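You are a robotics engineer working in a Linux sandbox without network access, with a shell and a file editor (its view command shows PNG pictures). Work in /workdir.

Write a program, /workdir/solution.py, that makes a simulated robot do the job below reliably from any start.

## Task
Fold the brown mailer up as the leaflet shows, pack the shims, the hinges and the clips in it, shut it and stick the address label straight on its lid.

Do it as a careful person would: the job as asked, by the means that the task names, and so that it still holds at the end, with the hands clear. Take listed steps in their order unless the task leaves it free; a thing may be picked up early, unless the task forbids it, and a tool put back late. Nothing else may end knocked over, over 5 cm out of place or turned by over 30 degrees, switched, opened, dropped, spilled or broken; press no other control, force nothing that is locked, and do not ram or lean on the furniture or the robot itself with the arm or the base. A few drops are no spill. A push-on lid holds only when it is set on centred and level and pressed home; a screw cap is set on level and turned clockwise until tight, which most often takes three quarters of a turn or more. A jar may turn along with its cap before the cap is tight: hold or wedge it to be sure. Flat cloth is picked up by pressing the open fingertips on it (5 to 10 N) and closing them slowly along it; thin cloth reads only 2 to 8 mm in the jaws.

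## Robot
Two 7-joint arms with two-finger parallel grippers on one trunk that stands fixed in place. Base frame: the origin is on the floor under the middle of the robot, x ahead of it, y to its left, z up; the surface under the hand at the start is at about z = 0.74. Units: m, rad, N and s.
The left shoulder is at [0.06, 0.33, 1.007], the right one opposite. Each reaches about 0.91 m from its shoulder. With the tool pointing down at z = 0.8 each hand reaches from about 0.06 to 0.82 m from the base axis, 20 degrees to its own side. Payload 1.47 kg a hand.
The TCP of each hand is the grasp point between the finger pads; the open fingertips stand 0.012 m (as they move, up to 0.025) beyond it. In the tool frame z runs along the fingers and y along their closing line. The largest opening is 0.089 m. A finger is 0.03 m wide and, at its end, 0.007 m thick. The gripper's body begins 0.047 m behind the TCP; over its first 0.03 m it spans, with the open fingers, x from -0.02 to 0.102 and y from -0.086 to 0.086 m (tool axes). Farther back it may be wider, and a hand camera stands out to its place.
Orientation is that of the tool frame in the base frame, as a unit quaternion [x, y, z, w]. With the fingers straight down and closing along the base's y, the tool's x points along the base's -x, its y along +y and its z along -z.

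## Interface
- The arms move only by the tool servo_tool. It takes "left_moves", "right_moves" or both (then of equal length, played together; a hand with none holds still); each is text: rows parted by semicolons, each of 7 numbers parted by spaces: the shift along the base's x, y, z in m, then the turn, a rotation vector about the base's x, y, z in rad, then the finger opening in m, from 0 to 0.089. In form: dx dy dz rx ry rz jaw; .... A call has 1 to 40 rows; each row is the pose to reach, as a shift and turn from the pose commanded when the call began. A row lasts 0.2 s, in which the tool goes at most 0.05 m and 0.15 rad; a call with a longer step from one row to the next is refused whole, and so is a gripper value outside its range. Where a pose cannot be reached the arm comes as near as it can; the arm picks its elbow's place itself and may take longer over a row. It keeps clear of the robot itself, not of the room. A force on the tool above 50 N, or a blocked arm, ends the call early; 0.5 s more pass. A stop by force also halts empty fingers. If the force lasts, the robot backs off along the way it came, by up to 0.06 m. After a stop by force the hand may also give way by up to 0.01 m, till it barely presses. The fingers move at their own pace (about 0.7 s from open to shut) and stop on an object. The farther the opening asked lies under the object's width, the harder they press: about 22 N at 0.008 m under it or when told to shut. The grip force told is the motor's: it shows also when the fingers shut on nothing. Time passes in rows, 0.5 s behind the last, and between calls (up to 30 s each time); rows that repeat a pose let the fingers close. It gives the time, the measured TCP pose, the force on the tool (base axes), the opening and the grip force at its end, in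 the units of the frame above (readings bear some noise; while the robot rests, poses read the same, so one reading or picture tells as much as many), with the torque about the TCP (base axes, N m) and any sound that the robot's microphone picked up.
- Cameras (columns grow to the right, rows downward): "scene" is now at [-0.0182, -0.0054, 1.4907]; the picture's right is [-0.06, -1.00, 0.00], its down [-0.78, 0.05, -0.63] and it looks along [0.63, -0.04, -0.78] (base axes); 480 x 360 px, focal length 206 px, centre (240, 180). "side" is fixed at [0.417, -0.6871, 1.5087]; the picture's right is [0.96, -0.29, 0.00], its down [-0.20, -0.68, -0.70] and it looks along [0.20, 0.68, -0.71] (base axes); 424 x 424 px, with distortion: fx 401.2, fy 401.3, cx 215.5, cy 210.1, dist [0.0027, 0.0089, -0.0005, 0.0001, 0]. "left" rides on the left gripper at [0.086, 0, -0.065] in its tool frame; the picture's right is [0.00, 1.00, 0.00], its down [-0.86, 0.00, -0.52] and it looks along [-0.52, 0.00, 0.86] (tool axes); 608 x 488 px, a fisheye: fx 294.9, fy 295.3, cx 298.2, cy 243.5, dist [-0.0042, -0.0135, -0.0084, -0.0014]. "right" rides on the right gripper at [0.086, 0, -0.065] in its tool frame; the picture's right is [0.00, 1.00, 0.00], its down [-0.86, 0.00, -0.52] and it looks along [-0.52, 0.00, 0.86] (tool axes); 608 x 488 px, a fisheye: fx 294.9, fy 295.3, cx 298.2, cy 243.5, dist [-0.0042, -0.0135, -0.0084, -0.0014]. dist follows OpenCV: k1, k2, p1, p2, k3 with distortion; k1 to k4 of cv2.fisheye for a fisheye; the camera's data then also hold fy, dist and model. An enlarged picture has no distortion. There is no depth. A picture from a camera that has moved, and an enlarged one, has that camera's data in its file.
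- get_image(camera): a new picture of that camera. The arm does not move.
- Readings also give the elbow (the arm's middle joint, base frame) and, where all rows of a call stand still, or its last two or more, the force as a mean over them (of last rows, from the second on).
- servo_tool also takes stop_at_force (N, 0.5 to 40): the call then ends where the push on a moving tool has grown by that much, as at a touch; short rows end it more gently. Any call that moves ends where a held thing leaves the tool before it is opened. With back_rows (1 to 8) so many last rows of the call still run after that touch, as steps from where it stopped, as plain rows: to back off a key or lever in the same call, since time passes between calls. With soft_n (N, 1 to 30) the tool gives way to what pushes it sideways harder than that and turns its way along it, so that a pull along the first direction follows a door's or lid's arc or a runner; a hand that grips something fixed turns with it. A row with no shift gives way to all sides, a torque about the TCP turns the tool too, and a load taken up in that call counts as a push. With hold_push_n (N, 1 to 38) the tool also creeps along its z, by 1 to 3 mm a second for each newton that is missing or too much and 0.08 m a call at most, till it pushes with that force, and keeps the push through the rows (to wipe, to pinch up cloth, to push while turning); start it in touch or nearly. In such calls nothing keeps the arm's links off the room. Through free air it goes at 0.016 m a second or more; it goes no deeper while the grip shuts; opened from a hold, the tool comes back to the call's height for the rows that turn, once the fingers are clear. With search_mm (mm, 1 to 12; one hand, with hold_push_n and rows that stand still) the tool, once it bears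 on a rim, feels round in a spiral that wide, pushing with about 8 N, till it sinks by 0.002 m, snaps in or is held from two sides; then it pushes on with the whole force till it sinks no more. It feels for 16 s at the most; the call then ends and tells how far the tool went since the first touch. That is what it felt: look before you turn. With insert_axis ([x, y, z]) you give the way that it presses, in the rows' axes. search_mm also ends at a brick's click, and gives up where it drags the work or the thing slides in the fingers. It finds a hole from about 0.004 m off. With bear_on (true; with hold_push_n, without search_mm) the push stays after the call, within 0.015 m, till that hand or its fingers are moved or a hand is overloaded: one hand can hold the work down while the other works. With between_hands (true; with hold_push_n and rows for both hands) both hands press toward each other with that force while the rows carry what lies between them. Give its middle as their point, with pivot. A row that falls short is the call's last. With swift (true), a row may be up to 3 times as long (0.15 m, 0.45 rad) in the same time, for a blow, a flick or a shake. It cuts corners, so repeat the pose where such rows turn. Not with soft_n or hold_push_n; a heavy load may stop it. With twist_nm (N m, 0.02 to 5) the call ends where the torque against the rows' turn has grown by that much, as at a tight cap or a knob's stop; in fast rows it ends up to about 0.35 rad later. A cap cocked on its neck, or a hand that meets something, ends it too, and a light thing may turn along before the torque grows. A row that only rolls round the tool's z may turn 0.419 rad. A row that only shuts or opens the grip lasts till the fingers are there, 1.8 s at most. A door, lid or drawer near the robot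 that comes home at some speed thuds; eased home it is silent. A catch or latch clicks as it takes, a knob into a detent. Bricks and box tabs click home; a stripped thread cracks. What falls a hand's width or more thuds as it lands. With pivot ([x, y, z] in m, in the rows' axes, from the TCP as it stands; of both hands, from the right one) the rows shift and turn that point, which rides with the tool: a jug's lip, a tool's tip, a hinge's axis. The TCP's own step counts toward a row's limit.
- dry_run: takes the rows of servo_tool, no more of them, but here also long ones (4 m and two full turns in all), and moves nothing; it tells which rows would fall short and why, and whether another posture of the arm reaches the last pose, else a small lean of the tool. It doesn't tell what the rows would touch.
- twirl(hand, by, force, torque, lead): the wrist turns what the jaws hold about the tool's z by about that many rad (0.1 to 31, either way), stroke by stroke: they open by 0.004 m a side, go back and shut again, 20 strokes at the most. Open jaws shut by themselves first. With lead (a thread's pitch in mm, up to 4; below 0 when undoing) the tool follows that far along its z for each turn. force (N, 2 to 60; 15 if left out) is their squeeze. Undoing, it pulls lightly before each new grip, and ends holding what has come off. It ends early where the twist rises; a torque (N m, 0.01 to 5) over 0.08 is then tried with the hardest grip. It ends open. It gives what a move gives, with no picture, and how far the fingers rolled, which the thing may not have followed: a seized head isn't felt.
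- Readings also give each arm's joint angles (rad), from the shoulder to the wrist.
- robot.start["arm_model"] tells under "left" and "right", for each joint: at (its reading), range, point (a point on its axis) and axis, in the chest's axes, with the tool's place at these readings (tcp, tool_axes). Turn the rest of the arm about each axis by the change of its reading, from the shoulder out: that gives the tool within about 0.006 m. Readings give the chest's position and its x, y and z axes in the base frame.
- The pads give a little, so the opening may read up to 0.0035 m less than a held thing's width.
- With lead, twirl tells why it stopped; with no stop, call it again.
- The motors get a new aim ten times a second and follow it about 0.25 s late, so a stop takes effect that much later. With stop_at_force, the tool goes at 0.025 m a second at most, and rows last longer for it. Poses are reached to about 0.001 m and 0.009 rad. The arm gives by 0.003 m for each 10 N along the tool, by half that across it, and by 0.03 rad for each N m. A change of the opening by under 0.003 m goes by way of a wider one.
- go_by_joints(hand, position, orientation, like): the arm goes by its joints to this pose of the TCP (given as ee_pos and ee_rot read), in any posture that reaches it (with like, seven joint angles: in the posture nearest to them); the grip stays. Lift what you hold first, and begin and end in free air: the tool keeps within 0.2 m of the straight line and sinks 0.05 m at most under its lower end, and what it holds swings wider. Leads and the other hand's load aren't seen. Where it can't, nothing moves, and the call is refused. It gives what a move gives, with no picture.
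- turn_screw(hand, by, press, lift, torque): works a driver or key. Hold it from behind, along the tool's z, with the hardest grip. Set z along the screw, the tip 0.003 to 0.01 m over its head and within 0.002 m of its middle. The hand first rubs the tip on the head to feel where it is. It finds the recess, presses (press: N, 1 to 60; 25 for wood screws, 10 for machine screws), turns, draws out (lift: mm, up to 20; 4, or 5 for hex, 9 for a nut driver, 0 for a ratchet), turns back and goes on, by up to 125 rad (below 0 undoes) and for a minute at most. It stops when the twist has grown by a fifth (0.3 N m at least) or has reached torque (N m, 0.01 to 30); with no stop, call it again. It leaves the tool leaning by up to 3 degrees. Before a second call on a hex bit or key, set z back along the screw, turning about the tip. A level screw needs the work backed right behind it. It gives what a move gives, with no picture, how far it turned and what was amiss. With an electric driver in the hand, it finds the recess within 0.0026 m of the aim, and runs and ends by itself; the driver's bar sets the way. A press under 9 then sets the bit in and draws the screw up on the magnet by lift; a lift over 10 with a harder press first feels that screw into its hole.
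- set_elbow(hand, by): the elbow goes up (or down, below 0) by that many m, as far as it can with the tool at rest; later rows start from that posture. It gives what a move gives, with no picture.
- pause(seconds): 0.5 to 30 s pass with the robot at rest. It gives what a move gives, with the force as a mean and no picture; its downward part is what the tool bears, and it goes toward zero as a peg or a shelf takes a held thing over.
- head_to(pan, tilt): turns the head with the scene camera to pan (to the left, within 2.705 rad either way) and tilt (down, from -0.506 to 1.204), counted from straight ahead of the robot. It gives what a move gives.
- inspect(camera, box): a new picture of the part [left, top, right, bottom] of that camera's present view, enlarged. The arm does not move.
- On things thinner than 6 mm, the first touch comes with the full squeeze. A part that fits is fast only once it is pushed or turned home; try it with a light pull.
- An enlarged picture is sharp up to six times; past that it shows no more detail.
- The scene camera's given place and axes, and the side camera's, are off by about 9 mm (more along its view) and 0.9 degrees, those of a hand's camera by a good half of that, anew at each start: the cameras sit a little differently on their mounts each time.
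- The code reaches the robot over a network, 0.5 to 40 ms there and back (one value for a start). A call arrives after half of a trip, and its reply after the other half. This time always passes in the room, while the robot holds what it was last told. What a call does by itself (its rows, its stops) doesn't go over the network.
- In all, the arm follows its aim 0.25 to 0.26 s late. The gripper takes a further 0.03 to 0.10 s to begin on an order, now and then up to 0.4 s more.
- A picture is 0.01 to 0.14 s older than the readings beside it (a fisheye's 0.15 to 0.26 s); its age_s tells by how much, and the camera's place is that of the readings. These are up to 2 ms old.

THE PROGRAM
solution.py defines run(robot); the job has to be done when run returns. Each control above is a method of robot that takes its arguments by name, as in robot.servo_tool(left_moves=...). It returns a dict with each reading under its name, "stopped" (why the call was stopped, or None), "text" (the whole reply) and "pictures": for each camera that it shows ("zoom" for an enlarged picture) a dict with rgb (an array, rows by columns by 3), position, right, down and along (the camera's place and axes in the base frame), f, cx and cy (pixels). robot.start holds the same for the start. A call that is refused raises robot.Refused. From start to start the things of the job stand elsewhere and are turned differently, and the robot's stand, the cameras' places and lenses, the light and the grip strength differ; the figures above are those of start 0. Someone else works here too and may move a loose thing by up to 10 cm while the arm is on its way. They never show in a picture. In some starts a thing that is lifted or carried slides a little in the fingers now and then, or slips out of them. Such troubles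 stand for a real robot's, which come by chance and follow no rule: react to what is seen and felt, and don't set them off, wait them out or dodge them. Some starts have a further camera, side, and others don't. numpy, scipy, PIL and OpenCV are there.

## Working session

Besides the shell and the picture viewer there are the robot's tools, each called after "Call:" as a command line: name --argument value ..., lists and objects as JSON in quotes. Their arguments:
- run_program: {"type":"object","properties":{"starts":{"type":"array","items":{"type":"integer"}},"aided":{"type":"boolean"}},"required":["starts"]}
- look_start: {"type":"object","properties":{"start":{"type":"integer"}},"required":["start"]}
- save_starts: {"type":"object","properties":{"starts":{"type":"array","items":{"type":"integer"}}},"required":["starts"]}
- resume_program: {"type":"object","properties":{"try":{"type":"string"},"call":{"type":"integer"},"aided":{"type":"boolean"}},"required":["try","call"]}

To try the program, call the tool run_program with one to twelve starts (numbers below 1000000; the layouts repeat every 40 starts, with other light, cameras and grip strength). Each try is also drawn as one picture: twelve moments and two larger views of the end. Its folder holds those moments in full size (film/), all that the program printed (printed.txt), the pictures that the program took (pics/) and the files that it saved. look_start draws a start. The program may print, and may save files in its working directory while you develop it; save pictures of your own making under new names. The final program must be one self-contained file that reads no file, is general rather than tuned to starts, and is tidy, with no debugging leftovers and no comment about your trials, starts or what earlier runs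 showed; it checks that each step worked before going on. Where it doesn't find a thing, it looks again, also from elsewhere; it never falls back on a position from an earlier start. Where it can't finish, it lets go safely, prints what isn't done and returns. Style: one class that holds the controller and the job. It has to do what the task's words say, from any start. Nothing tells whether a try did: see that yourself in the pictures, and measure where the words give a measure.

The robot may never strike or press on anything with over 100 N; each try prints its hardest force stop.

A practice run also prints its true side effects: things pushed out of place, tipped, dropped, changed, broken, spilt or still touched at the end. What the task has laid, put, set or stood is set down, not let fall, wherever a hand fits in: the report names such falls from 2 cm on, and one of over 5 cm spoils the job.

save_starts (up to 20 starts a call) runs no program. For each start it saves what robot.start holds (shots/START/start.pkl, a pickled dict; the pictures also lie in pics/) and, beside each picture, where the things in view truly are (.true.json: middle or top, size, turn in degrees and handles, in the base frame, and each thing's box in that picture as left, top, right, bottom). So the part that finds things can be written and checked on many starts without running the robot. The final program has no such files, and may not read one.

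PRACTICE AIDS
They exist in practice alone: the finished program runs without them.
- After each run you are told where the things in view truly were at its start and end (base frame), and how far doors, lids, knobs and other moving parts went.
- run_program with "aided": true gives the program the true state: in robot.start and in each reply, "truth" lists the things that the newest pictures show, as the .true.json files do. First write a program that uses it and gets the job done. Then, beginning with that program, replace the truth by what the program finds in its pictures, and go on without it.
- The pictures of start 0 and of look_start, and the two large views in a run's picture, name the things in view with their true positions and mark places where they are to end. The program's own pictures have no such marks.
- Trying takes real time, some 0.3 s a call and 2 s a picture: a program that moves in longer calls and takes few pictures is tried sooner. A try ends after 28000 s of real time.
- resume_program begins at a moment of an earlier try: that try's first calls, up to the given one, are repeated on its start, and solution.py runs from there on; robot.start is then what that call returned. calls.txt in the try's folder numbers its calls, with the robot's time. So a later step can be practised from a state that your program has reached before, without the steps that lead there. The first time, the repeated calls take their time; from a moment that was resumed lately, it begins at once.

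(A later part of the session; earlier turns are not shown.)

```bash
cd /workdir && cat see.py move.py
```

```text
    # ------------------------------------------------------------ pictures

    def project(self, picture, points):
        """The pixels at which a picture shows these points of the base frame."""
        mount = self.mount[picture['camera']]
        axes = np.array([picture['right'], picture['down'], picture['along']])
        q = ((points - 1000 * np.array(picture['position'])) @ axes.T - mount[:3]) @ turned(*mount[3:])
        if picture.get('model') == 'fisheye':
            r = np.hypot(q[..., :1], q[..., 1:2]) + 1e-9
            t = np.arctan2(r, q[..., 2:])
            flat = q[..., :2] / r * t * np.polyval([*picture['dist'][::-1], 1], np.minimum(t, 1.2) ** 2)
        else:
            flat = q[..., :2] / np.maximum(q[..., 2:], 1)
        return flat * [picture['f'], picture.get('fy', picture['f'])] + [picture['cx'], picture['cy']]

    def from_above(self, picture, image, z, outside=np.nan):
        """An image laid onto the table's map, at height z."""
        return sampled(image, self.project(picture, np.dstack([GRID, np.full(GRID.shape[:2], TABLE + z)])), outside)

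    def develop(self, picture, camera):
        """Add each pixel's hue and whiteness. A camera's first picture of table and card gives its colour cast."""
        picture = D(picture, camera=camera)
        light = np.log(np.float32(picture['rgb']) + 4)
        if camera not in self.grey:
            seen = self.from_above(picture, light, 0)[(abs(GRID - (620, -50)) < (200, 480)).all(-1)]
            seen = seen[seen.min(1) > np.log(50)]
            warm = seen[:, 0] - seen[:, 2]
            grey = np.median(seen[warm < np.quantile(warm, 0.4)], 0)
            self.grey[camera] = grey + np.median(seen[warm > np.quantile(warm, 0.88), 0]) - grey[0]
        light -= self.grey[camera]
        picture['hue'] = light[..., ::2] - light[..., 1:2]
        picture['white'] = np.clip((np.exp(light.min(-1)) - 0.65) / 0.3, 0, 1)
        picture['lit'] = picture['rgb'].max(-1) > 22
        return picture

    def tint(self, picture, thing):
        """How much each pixel has the thing's colour, from 0 to 1."""
        if thing == 'label':
            return np.float32(picture['white'])
        r, b = HUE.get(thing, HUE['card'])
        like = (picture['hue'] @ (r, b) - 1.3 * abs(picture['hue'] @ (b, -r))) / (r * r + b * b)
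        return np.float32(np.clip(like, 0, 1) * picture['lit'])

    def likeness(self, picture, thing):
        """The thing's tint, with the print and the glare on it filled in."""
        like = self.tint(picture, thing)
        if thing in PACKETS:
            like = np.maximum(like, 0.7 * picture['white'])
        if thing in (*PACKETS, 'label'):
            rims = cv2.findContours(np.uint8(like > 0.5), cv2.RETR_EXTERNAL, cv2.CHAIN_APPROX_SIMPLE)[0]
            inside = cv2.erode(cv2.drawContours(np.zeros(like.shape, np.uint8), rims, -1, 1, -1), np.ones((3, 3)))
            like = np.maximum(like, 0.7 * inside)
        return np.float32(like)

    def search(self, picture, thing, near=None):
        """The place at which the thing's outline best covers its colour, anywhere or within reach of a place."""
        like = self.from_above(picture, self.likeness(picture, thing), SIZE[thing][3] - 3 * (thing in PACKETS), 0.4) - 0.4
        n = int(np.linalg.norm(outline(thing), axis=1).max() / CELL) + 7
        like = np.pad(like, n)
        middle, reach = ((650, 0), (420, 850)) if near is None else (near[:2], 150)
        allowed = (abs(GRID - middle) < reach).all(-1)
        best = -np.inf, None
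        for yaw in range(-180, 180 if thing == 'blank' else 0, 5):
            shape = drawn([placed(outline(thing), np.array([0, 0, yaw]))], (2 * n + 1,) * 2, -n * CELL)
            score = cv2.matchTemplate(like, np.float32(2.0 * shape - grown(shape, 20)), cv2.TM_CCORR) * allowed
            if score.max() > best[0]:
                best = score.max(), np.array([*GRID[np.unravel_index(score.argmax(), score.shape)], yaw])
        return best[1]

    def rim(self, picture, thing, pose):
        """Points along the thing's silhouette, in its own frame, and the way that it runs at each."""
        flat, (low, high) = outline(thing), SIZE[thing][2:]
        if thing in OUTLINE:
            eye = pose[1].T @ (1000 * np.array(picture['position']) - pose[0])
            sides = [(a, b, low if (b - a) @ (eye[1] - a[1], a[0] - eye[0]) < 0 else high) for a, b in zip(flat, np.roll(flat, -1, 0))]
            sides = [(np.append(a, z), np.append(b, z)) for a, b, z in sides]
        else:
            corners = np.array([(*p, z) for p in flat for z in (low, high)])
            seen = (corners @ pose[1].T + pose[0] - 1000 * np.array(picture['position']))
            seen = seen @ np.array([picture['right'], picture['down'], picture['along']]).T
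            hull = corners[cv2.convexHull(np.float32(seen[:, :2] / seen[:, 2:]), clockwise=True, returnPoints=False)[:, 0]]
            sides = zip(hull, np.roll(hull, -1, 0))
        points = [(a + (b - a) * s / length, (b - a) / length) for a, b in sides for length in [np.linalg.norm(b - a)]
                  if length > 9 for s in steps(4, length - 4, 4)]
        return np.array([p for p in points if thing not in PART or PART[thing](*p[0][:2])]).transpose(1, 0, 2)

    def edges(self, picture, thing, pose, reach):
        """For points on the silhouette, the nearest edge within so many pixels: points, pixels, normals, share found."""
        points, ways = self.rim(picture, thing, pose)
        pixels, ahead = (self.project(picture, p @ pose[1].T + pose[0]) for p in (points, points + ways))
        normals = (ahead - pixels)[:, ::-1] * (-1, 1)
        normals /= np.linalg.norm(normals, axis=1, keepdims=True)
        shifts = np.arange(-reach - 3, reach + 3.1, 0.5)
        if thing not in picture:
            picture[thing] = self.likeness(picture, thing)
        line = sampled(picture[thing], pixels[:, None] + shifts[:, None] * normals[:, None])
        windows = np.lib.stride_tricks.sliding_window_view(line, 13, 1)
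        inner, outer = windows[..., :3].mean(-1), windows[..., -3:].mean(-1)
        step = np.nan_to_num(windows[..., :6].mean(-1) - windows[..., 7:].mean(-1), nan=-1)
        best = np.arange(len(points)), (step - 0.1 * abs(shifts[6:-6]) / reach).argmax(1)
        inner, outer, step = inner[best], outer[best], step[best]
        good = (step > 0.3) & (inner > 0.55) & (outer < 0.35)
        shift = shifts[6:-6][best[1]] + 6.5 * ((windows[best].mean(1) - outer) / np.maximum(inner - outer, 0.1) - 0.5) - 0.3
        return points[good], (pixels + shift[:, None] * normals)[good], normals[good], good.mean()

    def misses(self, picture, edges, pose):
        points, pixels, normals, _ = edges
        return ((self.project(picture, points @ pose[1].T + pose[0]) - pixels) * normals).sum(1)

    def fit(self, picture, thing, guess):
        """Move the guess until the silhouette lies on the picture's edges; also tells the share of it that does."""
        for pixels in (16, 8, 4, 2):
            edges = self.edges(picture, thing, standing(guess), pixels)
            guess = least_squares(lambda x: np.append(self.misses(picture, edges, standing(x)), 0.05 * (x - guess)),
                                  guess, loss='cauchy', f_scale=pixels / 3, x_scale='jac').x
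        return guess, edges[3]

    def calibrate(self, pictures, near):
        """Find how the cameras truly sit on their mounts, from pictures of the flat blank."""
        places = [self.fit(p, 'blank', self.search(p, 'blank', near))[0] for p in pictures]
        x = np.concatenate([places[0], *self.mount.values()])
        doubt = np.concatenate([[100] * 3] + [np.repeat([6, 0.6] if c == 'scene' else [3.5, 0.35], 3) for c in self.mount])
        for reach in (6, 3, 1.5):
            edges = [self.edges(p, 'blank', standing(at), reach) for p, at in zip(pictures, places)]
            def misses(x):
                self.mount.update(zip(self.mount, x[3:].reshape(-1, 6)))
                return np.concatenate([self.misses(p, e, standing(x)) for p, e in zip(pictures, edges)])
            for loss in ('linear', 'cauchy')[reach < 6:]:
                x = least_squares(lambda x: np.append(misses(x), np.repeat(x[3:] / doubt[3:], 4)), x, loss=loss, f_scale=reach / 2, x_scale=doubt).x
            error = np.median(abs(misses(x)))
            places = [x[:3]] * len(pictures)
        return x[:3], error

    def look(self, camera, place=None, span=700):
        """A new picture; from the scene camera also one enlarged to so many mm round a place."""
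        if place is None:
            self.last = self.robot.pause(seconds=0.5)
            return self.develop(self.robot.get_image(camera=camera)['pictures'][camera], camera)
        middle = np.array([place[0], place[1], TABLE + 30])
        pixel, beside = self.project(self.view, np.array([middle, middle + np.multiply(self.view['right'], span / 2)]))
        half, size = (beside - pixel)[0] * np.array([1, 0.75]), self.view['rgb'].shape[1::-1]
        pixel = np.clip(pixel, half, size - half)
        box = np.round([*pixel - half, *pixel + half]).astype(int).tolist()
        return self.develop(self.robot.inspect(camera=camera, box=box)['pictures']['zoom'], camera)

    def spot(self, thing, camera='scene', least=0.7):
        """Look for a thing round its last place, and note where it is if it is seen."""
        near = self.at[thing]
        if camera == 'scene':
            picture = self.look(camera, placed((0, 85), near), 720) if thing == 'blank' else self.look(camera, near, 460)
        else:
            picture = self.look(camera)
        place, share = self.fit(picture, thing, self.search(picture, thing, near))
        self.seen(thing, place, share)
        if share > least:
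            self.at[thing] = place
        return share > least

    def find(self, thing, hands=(L, R)):
        """Search the whole table for a thing; where it doesn't show, move the arms and search again."""
        for x in (300, 420, 200):
            self.aside(hands, x)
            if x != 300 or self.last['clock'] != self.view['clock']:
                self.overview()
            self.at[thing] = self.search(self.view, thing)
            if self.spot(thing, least=0.4 if thing == 'blank' else 0.75):
                return
        raise RuntimeError('I cannot see the ' + thing)

    def overview(self):
        self.view = D(self.look('scene'), clock=self.last['clock'])

    def track(self, thing, *free):
        """Take the free hands out of the view and set the frame anew on the mailer, which the work shifts a little.
        Returns how far it has moved."""
        before = self.at['mailer']
        for out in tries('I cannot see the mailer'):
            for h in free:
                self.rise(h, 100 + 60 * out)
            if free:
                self.go({h: D(u=max(self.tip(h)[0], 270 + 40 * out)) for h in free})
            self.picture = self.look('scene', before, (640 if thing == 'strips' else 460) + 120 * out)
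            place, share = self.fit(self.picture, thing, before)
            if share < 0.7:
                guess = self.search(self.picture, thing, before)
                guess[2] = wrap(guess[2], before[2] - 90, 180)
                place, share = max((place, share), self.fit(self.picture, thing, guess), key=lambda fit: fit[1])
            self.seen(thing, place, share)
            if share > (0.35 if thing == 'strips' else 0.5):
                self.at['mailer'] = place
                self.frame(place)
                return apart(before, place)

    def shows(self, picture, thing, points):
        """The share of these points (u, v, z) at which the picture has the thing's colour."""
        pixels = self.project(picture, np.array([self.point(*p) for p in points]))
        return np.mean(sampled(self.tint(picture, thing), pixels[None], 0) > 0.5)

    def settle_in(self):
        """Map the table, and calibrate all cameras on the blank."""
        self.last = self.robot.head_to(pan=0, tilt=0.9)
        self.aside()
        self.overview()
        self.find('blank')
        pictures = [self.look('scene', placed((0, 85), self.at['blank']))]
        x, y = placed((0, 85), self.at['blank'])
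        self.frame((min(x, 620), np.clip(y, -120, 120), -90))
        for a, u in ((50, 130), (-60, 170), (-160, 130)):
            self.go({h: D(u=u, v=0, z=240, a=a, lu=0, lv=0, w=89, ox=0, oy=0) for h in NAME})
            pictures += [self.look(camera) for camera in NAME.values()]
        self.at['blank'], error = self.calibrate(pictures, self.at['blank'])
        if error > 0.5:
            raise RuntimeError('the cameras disagree about the blank')
        hue = self.from_above(self.view, cv2.blur(self.view['hue'], (3, 3)), 0)
        hidden = grown(drawn([placed(BLANK, self.at['blank'])]), 30) & (GRID[..., 0] > max(self.at['blank'][0], x))
        self.table = drawn([largest((abs(hue) < 0.06).all(-1) | hidden)])
        self.leaflet = drawn([largest(self.table & (self.from_above(self.view, self.view['white'], 0) > 0.3))])

    # ------------------------------------------------------------ making room

    def fixtures(self):
        """The map's cells under the leaflet and the label's feeder."""
        return self.leaflet | drawn([placed(oblong(120, 118) + (0, 48), self.at['label'])])

    def covers(self, packets):
        return drawn([placed(outline(name), self.at[name]) for name in packets])

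    def workplace(self):
        """Where to fold: square to the robot, as central as the table and what stands on it allow."""
        blocked, inside = grown(self.fixtures(), 10), clearance(self.table == 0)
        borne = [(-250, -15), (250, -15), (-95, -57), (95, -57), (154, -80), (-440, 120)]
        spots = [np.array([x, y, np.degrees(np.arctan2(max(y, 0), x)) - 90]) for x in range(440, 570, 10) for y in range(-160, 230, 10)]
        for place in sorted(spots, key=lambda p: np.hypot(2 * (p[0] - 490), p[1])):
            if not (drawn([placed(ZONE, place)]) & blocked).any() and lookup(inside, placed(borne, place)).min() > 25:
                return place
        raise RuntimeError('there is no room to fold the mailer')

    def route(self, start, goal):
        """A way to slide the blank (shift, turn about its middle, shift), as a list of places, and its first grip:
        the notch that the left hand takes, and how many of the places that grip serves."""
        room, inside = clearance(self.fixtures()), clearance(self.table == 0)
        hand_room = np.minimum(room, clearance(self.leaflet) - 30)
        packets = [clearance(self.covers([name])) for name in PACKETS]
        rim = np.concatenate([np.linspace(a, b, int(np.linalg.norm(b - a) / 15) + 1, False) for a, b in zip(BLANK, np.roll(BLANK, -1, 0))])
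        notches = NOTCH * np.array([(-1, 1), (-1, -1), (1, 1), (1, -1)])
        first, last = placed((0, 85), start), placed((0, 85), goal)
        turn, best = wrap(goal[2] - start[2]), (np.inf, None)
        vias = [first] + [last + d for d in itertools.product(range(-80, 121, 40), range(-120, 121, 30))]
        for via, turn in itertools.product(vias, {turn, turn - 360 * np.sign(turn) * (abs(turn) > 120)}):
            keys = np.array([(*first, 0), (*via, 0), (*via, turn), (*last, turn)]) + (0, 0, start[2])
            path = np.concatenate([np.linspace(a, b, int(np.linalg.norm((b - a) / (12, 12, 3))) + 1, False)
                                   for a, b in zip(keys, keys[1:])] + [keys[3:]])
            rots = Rot.from_euler('z', path[:, 2:], degrees=True).as_matrix()[:, :2, :2].transpose(0, 2, 1)
            path[:, :2] -= (0, 85) @ rots
            edge = rim @ rots + path[:, None, :2]
            gap = lookup(room, edge).min(1)
            fine = True
            tips = {h: -h * notches @ rots + path[:, None, :2] for h in NAME}
            for h, tip in tips.items():
                fine &= (lookup(hand_room, tip) > 55) & (lookup(inside, tip) > 10) & (np.linalg.norm(tip - SHOULDER[h], axis=-1) < REACH)
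            fine &= tips[L][..., 1] - tips[R][..., 1] > 110
            grips, done = [], 0
            while done < len(path) - 1 and len(grips) < 5:
                serves = np.cumprod(fine[done:], 0).sum(0)
                grips.append((notches[serves.argmax()], serves.max()))
                done += max(serves.max() - 1, 0)
            cost = (len(path) + 15 * len(grips) + 0.1 * np.sum(np.maximum(20 - gap, 0) ** 2)
                    + 12 * sum(lookup(cells, edge).min() < 14 for cells in packets))
            if done == len(path) - 1 and gap.min() >= min(gap[0], 8) and cost < best[0]:
                best = cost, (path, *grips[0])
        if best[1] is None:
            raise RuntimeError('there is no way to slide the blank into place')
        return best[1]

    def slide(self, path, notch):
        """Set a closed hand into two opposite notches of the blank, and carry it along the path between them."""
        self.frame(path[0])
        half = (path[-1][2] - path[0][2]) / 2
        turn = wrap(path[0][2] + 90)
        def at(h, z, off=0):
            u, v = (notch + off * np.sign(notch)) * (-1, -h)
            a = wrap(-h * (turn + half), -110, 180) + h * (turn + half)
            return D(u=u, v=v, z=z, a=a, lu=0, lv=0, w=0, ox=0, oy=0)
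        self.go({h: [at(h, 125, 6), at(h, 45, 6)] for h in NAME})
        if not self.spot('blank', least=0.3) or apart(self.at['blank'], path[0]) > 4:
            return
        self.go({h: at(h, 6, 6) for h in NAME})
        self.go({h: [at(h, 0.2, 6), at(h, 0.2)] for h in NAME}, speed=2.5)
        self.note('notch', L)
        height = {h: 0.2 for h in NAME}
        with contextlib.suppress(RuntimeError):
            for stretch in np.array_split(path[1:], (len(path) + 3) // 5):
                rows = {h: [] for h in NAME}
                for place in stretch:
                    self.frame(place)
                    for h in NAME:
                        rows[h].append((*self.tool(h, [at(h, height[h])[k] for k in KEYS]), 0))
                self.play(rows, stop_at_force=12)
                self.note('slide %s' % [(round(height[h], 1), round(self.tip(h)[2], 1), self.force(h).round().astype(int).tolist()) for h in NAME])
                if any(np.linalg.norm(self.force(h)[:2]) > 10 + self.force(h)[2] for h in NAME):
                    break
                for h in NAME:
                    height[h] += 0.6 if self.force(h)[2] > 5 else -0.4 * (self.tip(h)[2] > 1.2)
            self.go({h: D(at(h, 1.5, 3), a=self.tip(h)[3]) for h in NAME}, stop_at_force=12)
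        self.go({h: D(z=60) for h in NAME})

    def parking(self, name, busy, yaws):
        """The nearest free place for a packet outside the busy cells."""
        taken = grown(self.table == 0, 25) | grown(busy, 22) | grown(self.fixtures(), 70) | grown(self.covers(set(PACKETS) - {name}), 32)
        reach = np.linalg.norm(GRID - SHOULDER[L], axis=-1)
        options = []
        for yaw in yaws:
            shape = drawn([placed(outline(name), np.array([0, 0, yaw]))], (41, 41), -20 * CELL)
            free = GRID[(cv2.dilate(taken, shape) == 0) & (reach > 300) & (reach < REACH - 25) & (GRID[..., 1] > 100)]
            options += [np.array([*free[i], yaw]) for i in np.argsort(np.linalg.norm(free - self.at[name][:2], axis=1))[:1]]
        if not options:
            raise RuntimeError('there is no room to lay the %s aside' % name)
        return min(options, key=lambda place: np.linalg.norm(place[:2] - self.at[name][:2]))

    def arrange(self):
        """Lay aside the packets that are in the way, then slide the blank to the workplace."""
        self.find('label')
        goal, slid = self.workplace(), False
        self.at['workplace'] = goal
        for _ in range(14):
            for thing in ('blank', *PACKETS):
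                self.find(thing)
            there = slid and np.linalg.norm((self.at['blank'] - goal)[:2]) < 8 and abs(wrap(self.at['blank'][2] - goal[2])) < 2
            path, notch, count = ([goal], None, 0) if there else self.route(self.at['blank'], goal)
            busy = drawn([placed(ZONE, goal)] + [placed(shape, p) for p in path for shape in (BLANK, oblong(*2 * NOTCH + 50))])
            near = grown(busy, 8)
            astray = [name for name in PACKETS if (self.covers([name]) & near).any()
                      or np.linalg.norm(self.at[name][:2] - SHOULDER[L]) > REACH]
            if astray:
                name = max(astray, key=lambda name: self.at[name][1])
                self.lay_aside(name, busy)
            elif there:
                self.at['mailer'] = self.at['blank']
                return
            else:
                self.slide(path[:count], notch)
                slid = True
        raise RuntimeError('the blank does not come into place')
```

```bash
cd /workdir && cat fold.py dev.py e4.py e9.py final.py res.py sum.sh lg.sh
```

```text
    # ------------------------------------------------------------ pressing and lifting card

    def deeper(self, h, u, v, depth):
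        """The aim that presses straight down: a loaded arm gives way outward from its shoulder."""
        d = self.axes.T @ (np.append(SHOULDER[h], TABLE) - self.point(h * u, v, 0))
        d = d[:2] / np.linalg.norm(d[:2]) * 0.43 * depth
        return D(u=u + h * d[0], v=v + d[1])

    def press(self, h, **at):
        """Hold the flat card down with the open fingertips."""
        z = 3 + 15 * sind(abs(at.get('lu', 0)))
        self.go({h: [D(z=max(self.tip(h)[2], 45)), D({'lu': 0, 'lv': 0, 'w': 89, **at}, ox=0, oy=0), D(z=z + 20)]})
        self.pressing[h] = at['u'], at['v']
        self.go({h: [D(z=z + 3), D(z=z), D(self.deeper(h, *self.pressing[h], 6), z=z - 6)]}, speed=5)
        self.press_again(h)

    def press_again(self, h):
        self.bear(h, *self.pressing[h], 28)
        self.note('press', h)

    def let_go(self, h, z=60):
        del self.pressing[h]
        at = self.tip(h)
        self.go({h: [D(u=at[0], v=at[1], z=at[2] + 1), D(dz=4), D(dz=10), D(z=z)]}, speed=20)

    def ease(self, h, lift):
        """Take the push off a hand, without letting it slide."""
        u, v, z = self.tip(h)[:3]
        self.go({h: D(u=u, v=v, z=z + lift)})

    def bear(self, h, u, v, force, lowest=-20):
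        """Push straight down at a place until the hand bears that force or has come that low."""
        for _ in range(12):
            at = self.tip(h)
            down = min((force - self.force(h)[2]) / 2.3, at[2] - lowest, 6)
            if down < 1:
                break
            aim = self.deeper(h, u, v, down * (self.force(h)[2] > 3))
            self.go({h: D(du=aim['u'] - at[0], dv=aim['v'] - at[1], dz=-down)}, speed=4)

    def follow(self, h, path, **options):
        """Run a path whose u, v, z count from its first point, which is where the hand aims now."""
        self.go({h: [{**{k: x for k, x in b.items() if k not in 'uvz'}, **{'d' + k: b[k] - a[k] for k in 'uvz' if k in b}}
                     for a, b in zip(path, path[1:])]}, **options)

    def peel(self, h, edge, out, a, w, length, bias):
        """Lift a free edge off the table. One finger bears on the edge and raises it by friction,
        while the hand rolls and turns the other finger in below it."""
        edge, out = np.array(edge, float), np.array(out, float)
        face = -15 * np.sign(out @ [sind(a), cosd(a)])
        across = -np.array([cosd(a), -sind(a)]) * np.sign(-face)
        half, lift = w / 2 + 3.3, 12
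        start = edge - across * half + 4 * out
        roll = -across * np.degrees(np.arcsin((lift - 2.5) / (2 * half + 3)))
        path = [D(u=bias * out[0], v=bias * out[1], z=0)]
        for z in (0, 0, 0, 2, 4, 7, lift):
            back, lean = -out * z * z / 2 / length, roll * max(0, z - 2.5) / (lift - 2.5)
            path.append(D(u=back[0], v=back[1], z=z, lu=lean[0], lv=lean[1]))
        for _ in tries('an edge of the card does not lift', 5):
            self.go({h: [D(u=start[0], v=start[1], z=40, a=a + 4.5, lu=0, lv=0, w=w, ox=face, oy=-np.sign(face) * half), D(z=3)]})
            self.go({h: D(z=0.1)}, speed=1.5)
            for step in (2, *[1.1] * 8):
                self.go({h: D(du=-step * out[0], dv=-step * out[1], z=0.1)}, speed=1.5)
                if self.force(h) @ (*out, -0.55 * (self.force(h)[2] > 0)) > 2.2:
                    break
            self.note('touch', h)
            self.follow(h, path, turn=5, rest=2)
            self.note('lift %.1f' % (self.force(h)[:2] @ out), h)
            if self.force(h)[:2] @ out > 1.2:
                self.go({h: D(da=-5.5)})
                return roll
            self.go({h: D(du=10 * out[0], dv=10 * out[1], dz=5)})

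    # ------------------------------------------------------------ folding

    def crease_first(self, h):
        """With the back wall held flat, swing the front edge up: both long creases take a set."""
        self.go({-h: D(u=0, v=108, z=45, a=0, lu=0, lv=0, w=89, ox=0, oy=0), h: D(u=0, v=-150, z=60, a=-175, lu=0, lv=0, w=36, ox=0, oy=0)})
        self.press(-h, u=0, v=108, a=0)
        floor = list(itertools.product(range(0, 81, 10), (-40, -25, -10), [3]))
        for _ in tries('the front edge does not lift', 5):
            roll = self.peel(h, (0, -127.3), (0, -1), -180, 36, 183, 2.5)
            path = []
            for back in steps(3, 54, 4):
                both = back + np.interp(back, [3, 10, 25, 45, 66], [1, 8, 20, 32, 40])
                path.append(D(v=np.interp(back, [3, 15], [0, 1.5]) - 111 * cosd(back) - 72 * cosd(both),
                              z=111 * sind(back) + 72 * sind(both),
                              lu=np.interp(back, [3, 40], [roll[0], -25]), lv=np.interp(back, [20, 54], [0, 14])))
            self.follow(h, path)
            flat = self.shows(self.look('scene', self.place, 460), 'card', floor)
            self.note('swung %.2f' % flat, h)
            self.go({h: [D(dv=-60, dz=-10), D(v=-155, z=110, lu=0, lv=0)]})
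            if flat < 0.3:
                break
        self.go({h: [D(u=160, v=-130, z=130, a=-150), D(u=230, v=-20, a=-120)]})
        self.let_go(-h, 100)

    def crease_hard(self, h, u, sign, reach):
        """Press a wall that lies folded to 138 degrees further down, so that it will stand upright."""
        at = lambda t: (sign * (55.5 + 65 * cosd(t) + 1.5 * sind(t)) + reach, 1.5 + 65 * sind(t) - 1.5 * cosd(t))
        aim = lambda t, depth: D(self.deeper(h, u, at(t)[0], depth), z=at(t)[1] - depth)
        depth = 15
        self.go({h: [aim(142, 5), aim(148, 11), aim(156, depth)]}, speed=7)
        for _ in range(4):
            self.note('hard', h)
            missing = self.tip(h)[2] - at(155)[1]
            if missing < 1 or self.force(h)[2] > 34.5:
                break
            depth += min(missing, 4)
            self.go({h: aim(156, depth)}, speed=7)
        self.go({h: [aim(150, 4), aim(145, 0), aim(136, 0)]}, speed=10)

    def raise_back(self, h):
        arc = lambda t: D(u=55, v=55.5 + 205 * cosd(t) + 15 * sind(t), z=205 * sind(t) - 15 * cosd(t), lu=-50, ox=0)
        slide = lambda s, lean: D(u=np.interp(lean, [0, 50], [40, 65]), v=62 + s * cosd(137), z=3 + s * sind(137), lu=-lean, ox=-15)
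        self.go({h: [D(u=125, v=250, z=90, a=-90, lu=-50, lv=0, w=0, ox=0, oy=0), D(z=16), D(u=55)]})
        self.note('ramp', h)
        self.go({h: [arc(t) for t in steps(12, 134, 9)] + [slide(170, 45), slide(65, 0)]})
        self.crease_hard(h, 40, 1, 6.5)
        self.go({h: [slide(170, 45)] + [arc(t) for t in steps(134, 100, 9) ] + [arc(t) for t in steps(94, 76, 4.5)] + [D(u=200)]})

    def raise_front(self, h):
        def arc(t):
            if t < 90:
                return D(v=-55.5 - 72 * cosd(t), z=max(72 * sind(t) - 12, 3), lv=np.interp(t, [30, 70], [15, 0]))
            return D(v=-55.5 - 64 * cosd(t), z=64 * sind(t) + 2)
        self.go({h: [D(u=130, v=-140, z=100, a=-150, lu=0), D(u=-65, v=-140, z=60, a=-180, lu=0, lv=15, w=0, ox=-15, oy=0), D(z=24), D(z=15), D(z=11)]
                 + [arc(t) for t in steps(20, 138, 8)]})
        self.crease_hard(h, -65, -1, -6)
        self.go({h: [arc(t) for t in (126, 116, 108, 100, 94, 88, 82, 76)] + [D(v=-110, z=100)]})

    def fold_back_ear(self, h):
        """Sweep the ear round its crease from under the lid's wing, almost flat onto its wall."""
        at = lambda u, v, z, out=0, fore=16, a=-90: D(u=u, v=v, z=z, lu=-out, lv=fore, a=a)
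        self.go({h: [D(at(200, 95, 80, 30, -10, -170), w=0, ox=15, oy=0), at(135, 92, 14, 50, -10, -170), at(135, 54, 14, 50, -10, -170),
                     at(129, 38, 15, 50, -8, -170), at(120, 27, 17, 50, -4, -170), at(111, 21, 19, 48, 5, -165),
                     at(105, 20, 18, 28, 18, -125), at(98, 20, 14), at(56, 22, 10), at(40, 38, 10, 0, 23)]})
        self.note('ear', h)
        self.go({h: [at(46, 26, 10, 0, 18), at(60, 20, 10), at(88, 18, 11), at(114, 18, 12, 5), at(170, 10, 90, 5, 10)]})
        self.note('ear rest')

    def stand_back_wall(self, h):
        """Push the lid's wing forward and ease it back: the wall then rests as upright as it can."""
        self.go({h: [D(u=215, v=60, z=120, a=-90, lu=-66, lv=0, w=0, ox=0, oy=0), D(u=195, v=160), D(u=132), D(v=100, z=130), D(v=58, z=135)]})
        self.note('stood', h)
        self.go({h: D(v=98, z=133)}, speed=8)
        self.go({h: [D(u=200, v=105)]})
        self.note('stood rest')

    def fold_front_ear(self, h):
        at = lambda u, v, z, fore=0: D(u=u, v=v, z=z, lu=-18, lv=fore)
        self.go({h: [D(at(190, -110, 90), a=-180, w=0, ox=0, oy=0), at(135, -108, 12, 15), at(135, -68, 12, 15), at(130, -46, 12, 15),
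                     at(118, -29, 13, 12), at(106, -20, 13), at(90, -19, 11), at(56, -19, 10), at(44, -30, 10, -5)]})
        self.note('ear', h)
        self.go({h: [at(50, -20, 9), at(90, -19, 10), at(116, -19, 12), at(170, -19, 80)]})
        self.note('ear rest')

    def pinch_ears(self, h):
        """Pinch the tips of both ears, and hold the blank down by them."""
        self.go({h: [D(u=205, v=-10, z=100, lu=0, w=44, ox=0, oy=0), D(a=-180, lv=6), D(u=102, v=0), D(z=20), D(u=95.5, w=30), D(w=0)]}, rest=1)
        self.note('pinch %.1f' % self.width(h), h)
        if not 1.5 < self.width(h) < 8:
            raise RuntimeError('the ears are not in the jaws')
        self.bear(h, 95.5, 0, 12, self.tip(h)[2] - 5)
        self.note('bearing', h)

    def side_edge(self, k):
        """Where the hand leads a rising side, from flat (k = 0) to upright with its top turned in (k = 4)."""
        outer, top = (np.interp(k, range(5), x) for x in ([4, 10, 30, 60, 88], [1, 6, 20, 35, 45]))
        both = outer + top
        r = 78 - np.interp(both, [40, 90, 130], [0, 8, 18])
        way = D(u=98.3 + 72 * cosd(outer) + r * cosd(both),
                z=72 * sind(outer) + r * sind(both) - np.interp(both, [5, 40, 90, 110], [0, 10, 5, 0]))
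        if k <= 2:
            return D(way, lv=np.interp(both, [5, 40], [-9.3, 0]))
        t = k / 2 - 1
        w = 52 + 23 * t
        return D(way, v=29 * (1 - t), a=-90 - 90 * t, lu=-18 * t, lv=7 * t, w=w, ox=15 * (1 - t), oy=w / 2 + 3.3 * (1 + t))

    def raise_side(self, h):
        """Swing a side most of the way up, turning the hand so that its jaws will straddle the wall."""
        self.peel(h, (250.5, 0), (1, 0), -90, 52, 150, 1)
        self.follow(h, [self.side_edge(k) for k in steps(0, 2, 0.25)])
        self.note('up', h)
        self.go({h: [self.side_edge(k / 3) for k in (7, 8, 9, 10)]})
        self.note('half', h)

    def tip_over(self, h):
        """Bring the side upright and start its inner wall down between the long walls."""
        self.go({h: [self.side_edge(11 / 3), self.side_edge(4), D(u=54, z=84, w=58, oy=29)]})
        self.note('over', h)
        for _ in tries('a side does not fit between the walls', 4):
            if self.go({h: D(u=56, v=0, z=52, w=46, lu=-10, oy=23)}, speed=25, stop_at_force=9):
                break
            self.note('caught', h)
            self.go({h: D(u=54, v=3, dz=2), -h: D(dv=-1.5)})
        self.note('between', h)

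    def roll_in(self, h):
        """Squeeze the inner wall's foot over its slots. Where its tabs stick on the floor, rock the hand to drag it up."""
        at = lambda u, z, w, lean=0: D(u=u, v=0, z=z, w=w, lu=-lean, oy=w / 2)
        self.go({h: [at(62, 36, 40, 7), at(63, 24, 38, 6), at(64, 11, 37, 5)]}, speed=25)
        self.note('low w%.1f' % self.width(h), h)
        for _ in tries('a side does not roll in', 4):
            self.go({h: [at(74, 11, 27, 3), at(82, 12, 17, 1), at(94.5, 13, 0)]}, speed=5, rest=2)
            self.note('squeezed w%.1f' % self.width(h), h)
            if self.width(h) > 13:
                self.go({h: [at(92, 16, 0, 9), at(94.5, 13, 0)]}, turn=3, rest=2)
                self.note('rocked w%.1f' % self.width(h), h)
            if 6.5 < self.width(h) < 13:
                break
            self.go({h: at(64, 11, 37, 5)}, speed=8)

    def latch(self, h):
        """Bear down on a rolled side with the palm till both tabs click; where they don't, squeeze and rock it, and bear again."""
        self.clicks = 0
        for _ in tries('the tabs do not click home', 4):
            self.go({h: D(w=7.5, oy=0)}, rest=2)
            u = self.tip(h)[0] + 1
            for depth in (7, 12, 16, 19, 22, 25, 28, 31):
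                self.go({h: D(self.deeper(h, u + 0.2 * depth, 0, depth), z=9 - depth)}, speed=4, rest=1)
                self.note('palm w%.1f c%d' % (self.width(h), self.clicks), h)
                u += np.clip(0.4 * self.force(h)[0], -2, 2)
                if self.force(h)[2] > (30 if self.clicks >= 2 else 37):
                    break
            at = self.tip(h)
            self.go({h: D(self.deeper(h, at[0], at[1], 4), z=at[2] - 4, w=0)})
            self.note('rolled', h)
            if self.clicks >= 2:
                break
            self.go({h: [D(u=at[0], v=at[1], z=13), D(lu=-5), D(lu=0)]}, turn=3)

    def unhand(self, h, z=100):
        """Open the jaws round a wall and lift them off it."""
        at = self.tip(h)
        self.go({h: [D(u=at[0], v=at[1], z=at[2] + 1), D(w=26), D(z=z, dv=(at[2] - z) * np.tan(np.radians(at[5])))]})


class Counted:
    def __init__(s, robot): s.r = robot; s.n = 0; s.start = robot.start; s.Refused = robot.Refused
    def __getattr__(s, k):
        def f(**a):
            s.n += 1
            return getattr(s.r, k)(**a)
        return f


class Dev(Job):
    cams = {}
    def __init__(s, robot):
        Job.__init__(s, Counted(robot)); s.states = {}
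    def mark(s, name):
        s.log('## %s call %d' % (name, s.robot.n))
        s.states[name] = dict(n=s.robot.n, clock=s.last['clock'], **{k: __import__('copy').deepcopy(getattr(s, k)) for k in ('at', 'jaw', 'cmd', 'offset', 'pressing', 'todo', 'place')})
    def dump(s):
        import pickle
        view = {k: v for k, v in s.view.items() if k not in ('hue', 'white', 'lit', 'rgb', *SIZE)}
        pickle.dump(dict(mount=s.mount, grey=s.grey, kept=s.kept, states=s.states, view=view, table=getattr(s, 'table', 0), leaflet=getattr(s, 'leaflet', 0)), open('kept.pkl', 'wb'))
    def restore(s, blobs):
        import pickle, zlib, base64
        all = [pickle.loads(zlib.decompress(base64.b64decode(b))) for b in blobs]
        d = min(all, key=lambda d: sum(np.linalg.norm(d['cmd'][h][0] - s.pose(h)[0]) for h in NAME))
        s.robot.n = d.pop('n'); d.pop('clock')
        s.__dict__.update(d); s.frame(s.place); s.view['rgb'] = np.zeros((360, 480, 3))
    def log(s, *a):
        with open('log.txt', 'a') as f: print(*a, file=f)
    def seen(s, thing, place, share):
        n = dict(blank='brown mailer', strips='brown mailer', tray='brown mailer', box='brown mailer', label='address label').get(thing, thing)
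        try: t = s.true_place(n); e = '%s err %.1f %.1f %.1f' % (t.round().astype(int).tolist(), *(place - t)[:2], wrap(place[2] - t[2], -90, 180))
        except KeyError: e = str(place.round(1).tolist())
        s.log('   see', thing, '%.2f' % share, e)
    kept = []
    def look(s, *a):
        p = Job.look(s, *a)
        if 'mailer' in s.at:
            s.kept.append(dict({k: v for k, v in p.items() if k not in ('hue', 'white', 'lit')}, truth=s.last.get('truth'), at=dict(s.at), t=s.last['clock']))
        return p
    def heard(s, why, short):
        snd = [l for l in s.last['text'].split('\n') if l.strip() and not l.startswith(('stop', 'clock','left_','right_','chest','head pan','left joints','right joints','truth'))]
        if snd or why or short: s.log('   !', [x[:60] for x in snd], why[:70], short[60:220])
    stepping = False
    only = ()
    def go(s, moves, **k):
        if s.stepping and len(moves) == 1 and isinstance(list(moves.values())[0], list):
            h = list(moves)[0]
            for w in moves[h]:
                Job.go(s, {h: w}, **k)
                if s.stepping == 2: s.zoom((0,0,50),400)
                Dev.note(s, '  .', h)
        else: return Job.go(s, moves, **k)
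    def T(s): return {t['name']: t for t in s.last.get('truth', [])}
    def ang(s):
        out = []
        for n, t in s.T().items():
            if n == 'brown mailer':
                d = s.axes.T @ (1000*np.array(t['centre']) - s.origin)
                out.append('b(%.0f,%.0f y%.0f t%s)' % (*d[:2], wrap(t['yaw'] - s.place[2]), t['tilt']))
            elif 'mailer' in n and abs(t.get('now', 0)) > 2.5 and not (s.only and abs(t['now'] - 90) < 2.5 and 'lid' not in n and 'tuck' not in n):
                out.append(''.join(w[:2] if w in ('inner', 'outer', 'top', 'wing', 'lid', 'tuck') else w[0].upper() for w in n.split()[2:] if w != 'wall') + '=%.0f' % t['now'])
        t = s.T().get('address label')
        if t and s.todo == ['label']: out = out[:1] + ['label', str(np.round(s.axes.T @ (1000*np.array(t['centre']) - s.origin)).astype(int).tolist()), 'y%.0f t%s' % (wrap(t['yaw'] - s.place[2]), t['tilt'])]
        return ' '.join(out)
    def walls(s): return ' '.join('%s%.1f' % (k[0].upper(), s.T().get('brown mailer %s wall' % k, {}).get('now', 0)) for k in ('front', 'back'))
    def note(s, t, h=None):
        x = '' if h is None else '%s %s F%s J%s' % (NAME[h][0], ' '.join('%.0f' % v if i > 2 else '%.1f' % v for i, v in enumerate(s.tip(h)[:6])), np.round(s.force(h)).astype(int).tolist(), np.round(s.last[NAME[h] + '_joint angles'][4:], 1).tolist())
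        x = x.replace(', ', ',')
        s.log('%s t%.0f' % (t, s.last['clock']), x, s.ang())
    def zoom(s, pt, size, cam='side'):
        if cam not in s.cams: s.cams[cam] = s.robot.start['pictures'].get(cam) or s.robot.get_image(camera=cam)['pictures'][cam]
        d = s.cams[cam]
        q = np.array([d['right'], d['down'], d['along']]) @ (s.point(*pt) / 1000 - np.array(d['position']))
        x, y = d['f']*q[0]/q[2] + d['cx'], d['f']*q[1]/q[2] + d['cy']; w = d['f']*size/2000/q[2]
        s.last = {**s.last, 'truth': s.robot.inspect(camera=cam, box=np.clip([x-w, y-w, x+w, y+w], 0, list(d['rgb'].shape[1::-1])*2).astype(int).tolist()).get('truth', [])}
    def guarded(s, *steps):
        import traceback
        try:
            for f in steps: f()
        except Exception as e:
            s.log([f'{f.name}:{f.lineno}' for f in traceback.extract_tb(e.__traceback__)], repr(e)[:250]); s.note('FAIL', L); s.note('FAIL', R); print('FAIL', s.todo, str(e)[:100])
        s.dump()
    def true_frame(s):
        T = s.T(); m = T['brown mailer']; c = 1000*np.array(m['centre'][:2]); a = m['yaw']
        K = {'inner wall': 212.5, 'wall top': 173.8, 'outer wall': 134.4}; A = [(0, 0)]; B = [c]
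        for h in NAME:
            for k, u in K.items():
                t = T.get('brown mailer %s %s' % (NAME[h], k))
                if t and t['centre'][2] < 0.7435: A.append((h*u, 0)); B.append(1000*np.array(t['centre'][:2]))
        A = np.array(A, float); B = np.array(B)
        if len(A) > 3:
            a0, b0 = A - A.mean(0), B - B.mean(0)
            a = np.degrees(np.arctan2((a0[:, 0]*b0[:, 1] - a0[:, 1]*b0[:, 0]).sum(), (a0*b0).sum()))
            c = B.mean(0) - turned(z=a)[:2, :2] @ A.mean(0)
        s.frame((*c, a))
    def true_place(s, n):
        t = s.T()[n]; return np.array([1000*t['centre'][0], 1000*t['centre'][1], t['yaw']])


def marked(name):
    def f(s, *a):
        s.mark(name + ''.join(NAME[x][0] if x in (L, R) and x is not True else '' for x in a if isinstance(x, int)))
        return getattr(Job, name)(s, *a)
    setattr(Dev, name, f)
for name in ('fold_walls', 'raise_back', 'fold_back_ear', 'raise_front', 'fold_front_ear', 'fold_sides', 'raise_side', 'fold_lid', 'crease_tuck', 'pack', 'close', 'stick_label'): marked(name)


def run(robot):
    s = Dev(robot); s.only = 1
    s.guarded(s.work)

def run(robot):
    s = Dev(robot); s.only = 1; s.restore(BLOBS)
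    def palm(h):
        s.clicks = 0
        s.go({h: D(w=7.5, oy=0)}, rest=2)
        u = s.tip(h)[0] + 1
        for depth in (7, 12, 16, 19):
            s.go({h: D(s.deeper(h, u + 0.2 * depth, 0, depth), z=9 - depth)}, speed=4, rest=1)
            s.note('palm w%.1f c%d' % (s.width(h), s.clicks), h)
            u += np.clip(0.4 * s.force(h)[0], -2, 2)
        at = s.tip(h)
        s.go({h: D(u=at[0], v=at[1], z=at[2] + 1)})
        return s.clicks
    def f():
        s.raise_side(R)
        z = s.tip(L)[2]
        s.bear(L, 95.5, 0, 22, z - 5.5)
        s.tip_over(R)
        s.bear(L, 95.5, 0, 22, z - 8)
        s.note('drawn', L)
        s.roll_in(R)
        s.bear(L, 95.5, 0, 21)
        s.note('square', L)
        for k in range(4):
            if palm(R): break
            at = s.tip(L)
            s.go({L: D(u=at[0], v=at[1], z=at[2] + 1.5)}); s.note('T relax', L)
    s.guarded(f)
"""Builds the tidy solution.py"""
import re
HEAD = '''"""Fold the mailer, pack the shims, hinges and clips in it, shut it and stick the address label on its lid.

Lengths are in mm and angles in degrees. The hands are led by waypoints in the frame of the thing that they work on:
u runs outward on the hand's own side, v away from the robot and z up from the table. A waypoint also holds the
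hand's turn a, its leans lu and lv, its opening w, and the point (ox, oy) of the fingertips that is led.
A key with a leading d is a step from the waypoint before.
"""
'''
text = HEAD + ''.join(open(f).read() for f in ('ctl.py', 'see.py', 'move.py', 'fold.py', 'rest.py'))
text = ''.join(l for l in text.splitlines(True) if not re.match(r'\s*self\.(note|seen|heard)\(', l))
text = re.sub(r'\n{3,}(?=    )', '\n\n', text)
text = re.sub(r'(?<=[^\n])\n(    # -----)', r'\n\n\1', text)
open('solution.py', 'w').write(text.rstrip() + '\n\n\ndef run(robot):\n    Job(robot).run()\n')
"""res.py driver.py STAGE RUN... : build solution.py with the states of these runs at that stage embedded"""
import sys, pickle, zlib, base64, subprocess
drv, stage, runs = sys.argv[1], sys.argv[2], sys.argv[3:]
blobs = []
for r in runs:
    k = pickle.load(open('runs/%s/kept.pkl' % r, 'rb'))
    d = dict(k['states'][stage], **{x: k[x] for x in ('mount', 'grey', 'view', 'table', 'leaflet')})
    print(r, 'call', d['n'], 'clock', d['clock'])
    blobs.append(base64.b64encode(zlib.compress(pickle.dumps(d))).decode())
subprocess.run(['./build.sh', drv])
open('solution.py', 'a').write('\nBLOBS = %r\n' % blobs)
#!/bin/bash
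# sum.sh RUN: one line per start
for d in runs/$1_*; do echo "${d#runs/} $(grep -E '^shut' $d/log.txt | grep -oE 'li=[0-9]+' | tr '\n' ' ')| $(grep -E '^laid' $d/log.txt | grep -oE '^laid \[[^]]*\]' | tr '\n' ' ')| $(grep -E '^label ' $d/log.txt | grep -oE 'label \[.*') | caught $(grep -c '^caught' $d/log.txt) rock $(grep -c '^rocked' $d/log.txt) latch $(grep -c '^rolled.* [lr] .*in=\|^palm.* c[01] ' $d/log.txt) picks $(grep -c '^picked' $d/log.txt) $(grep -E '^\[' $d/log.txt | cut -c1-200)"; done
#!/bin/bash
# lg.sh RUN [n] [grep]: tail of the logs of a run
for d in runs/$1*; do echo "== $d"; grep -E "${3:-.}" $d/log.txt | tail -${2:-12} | cut -c1-${W:-190}; done
```

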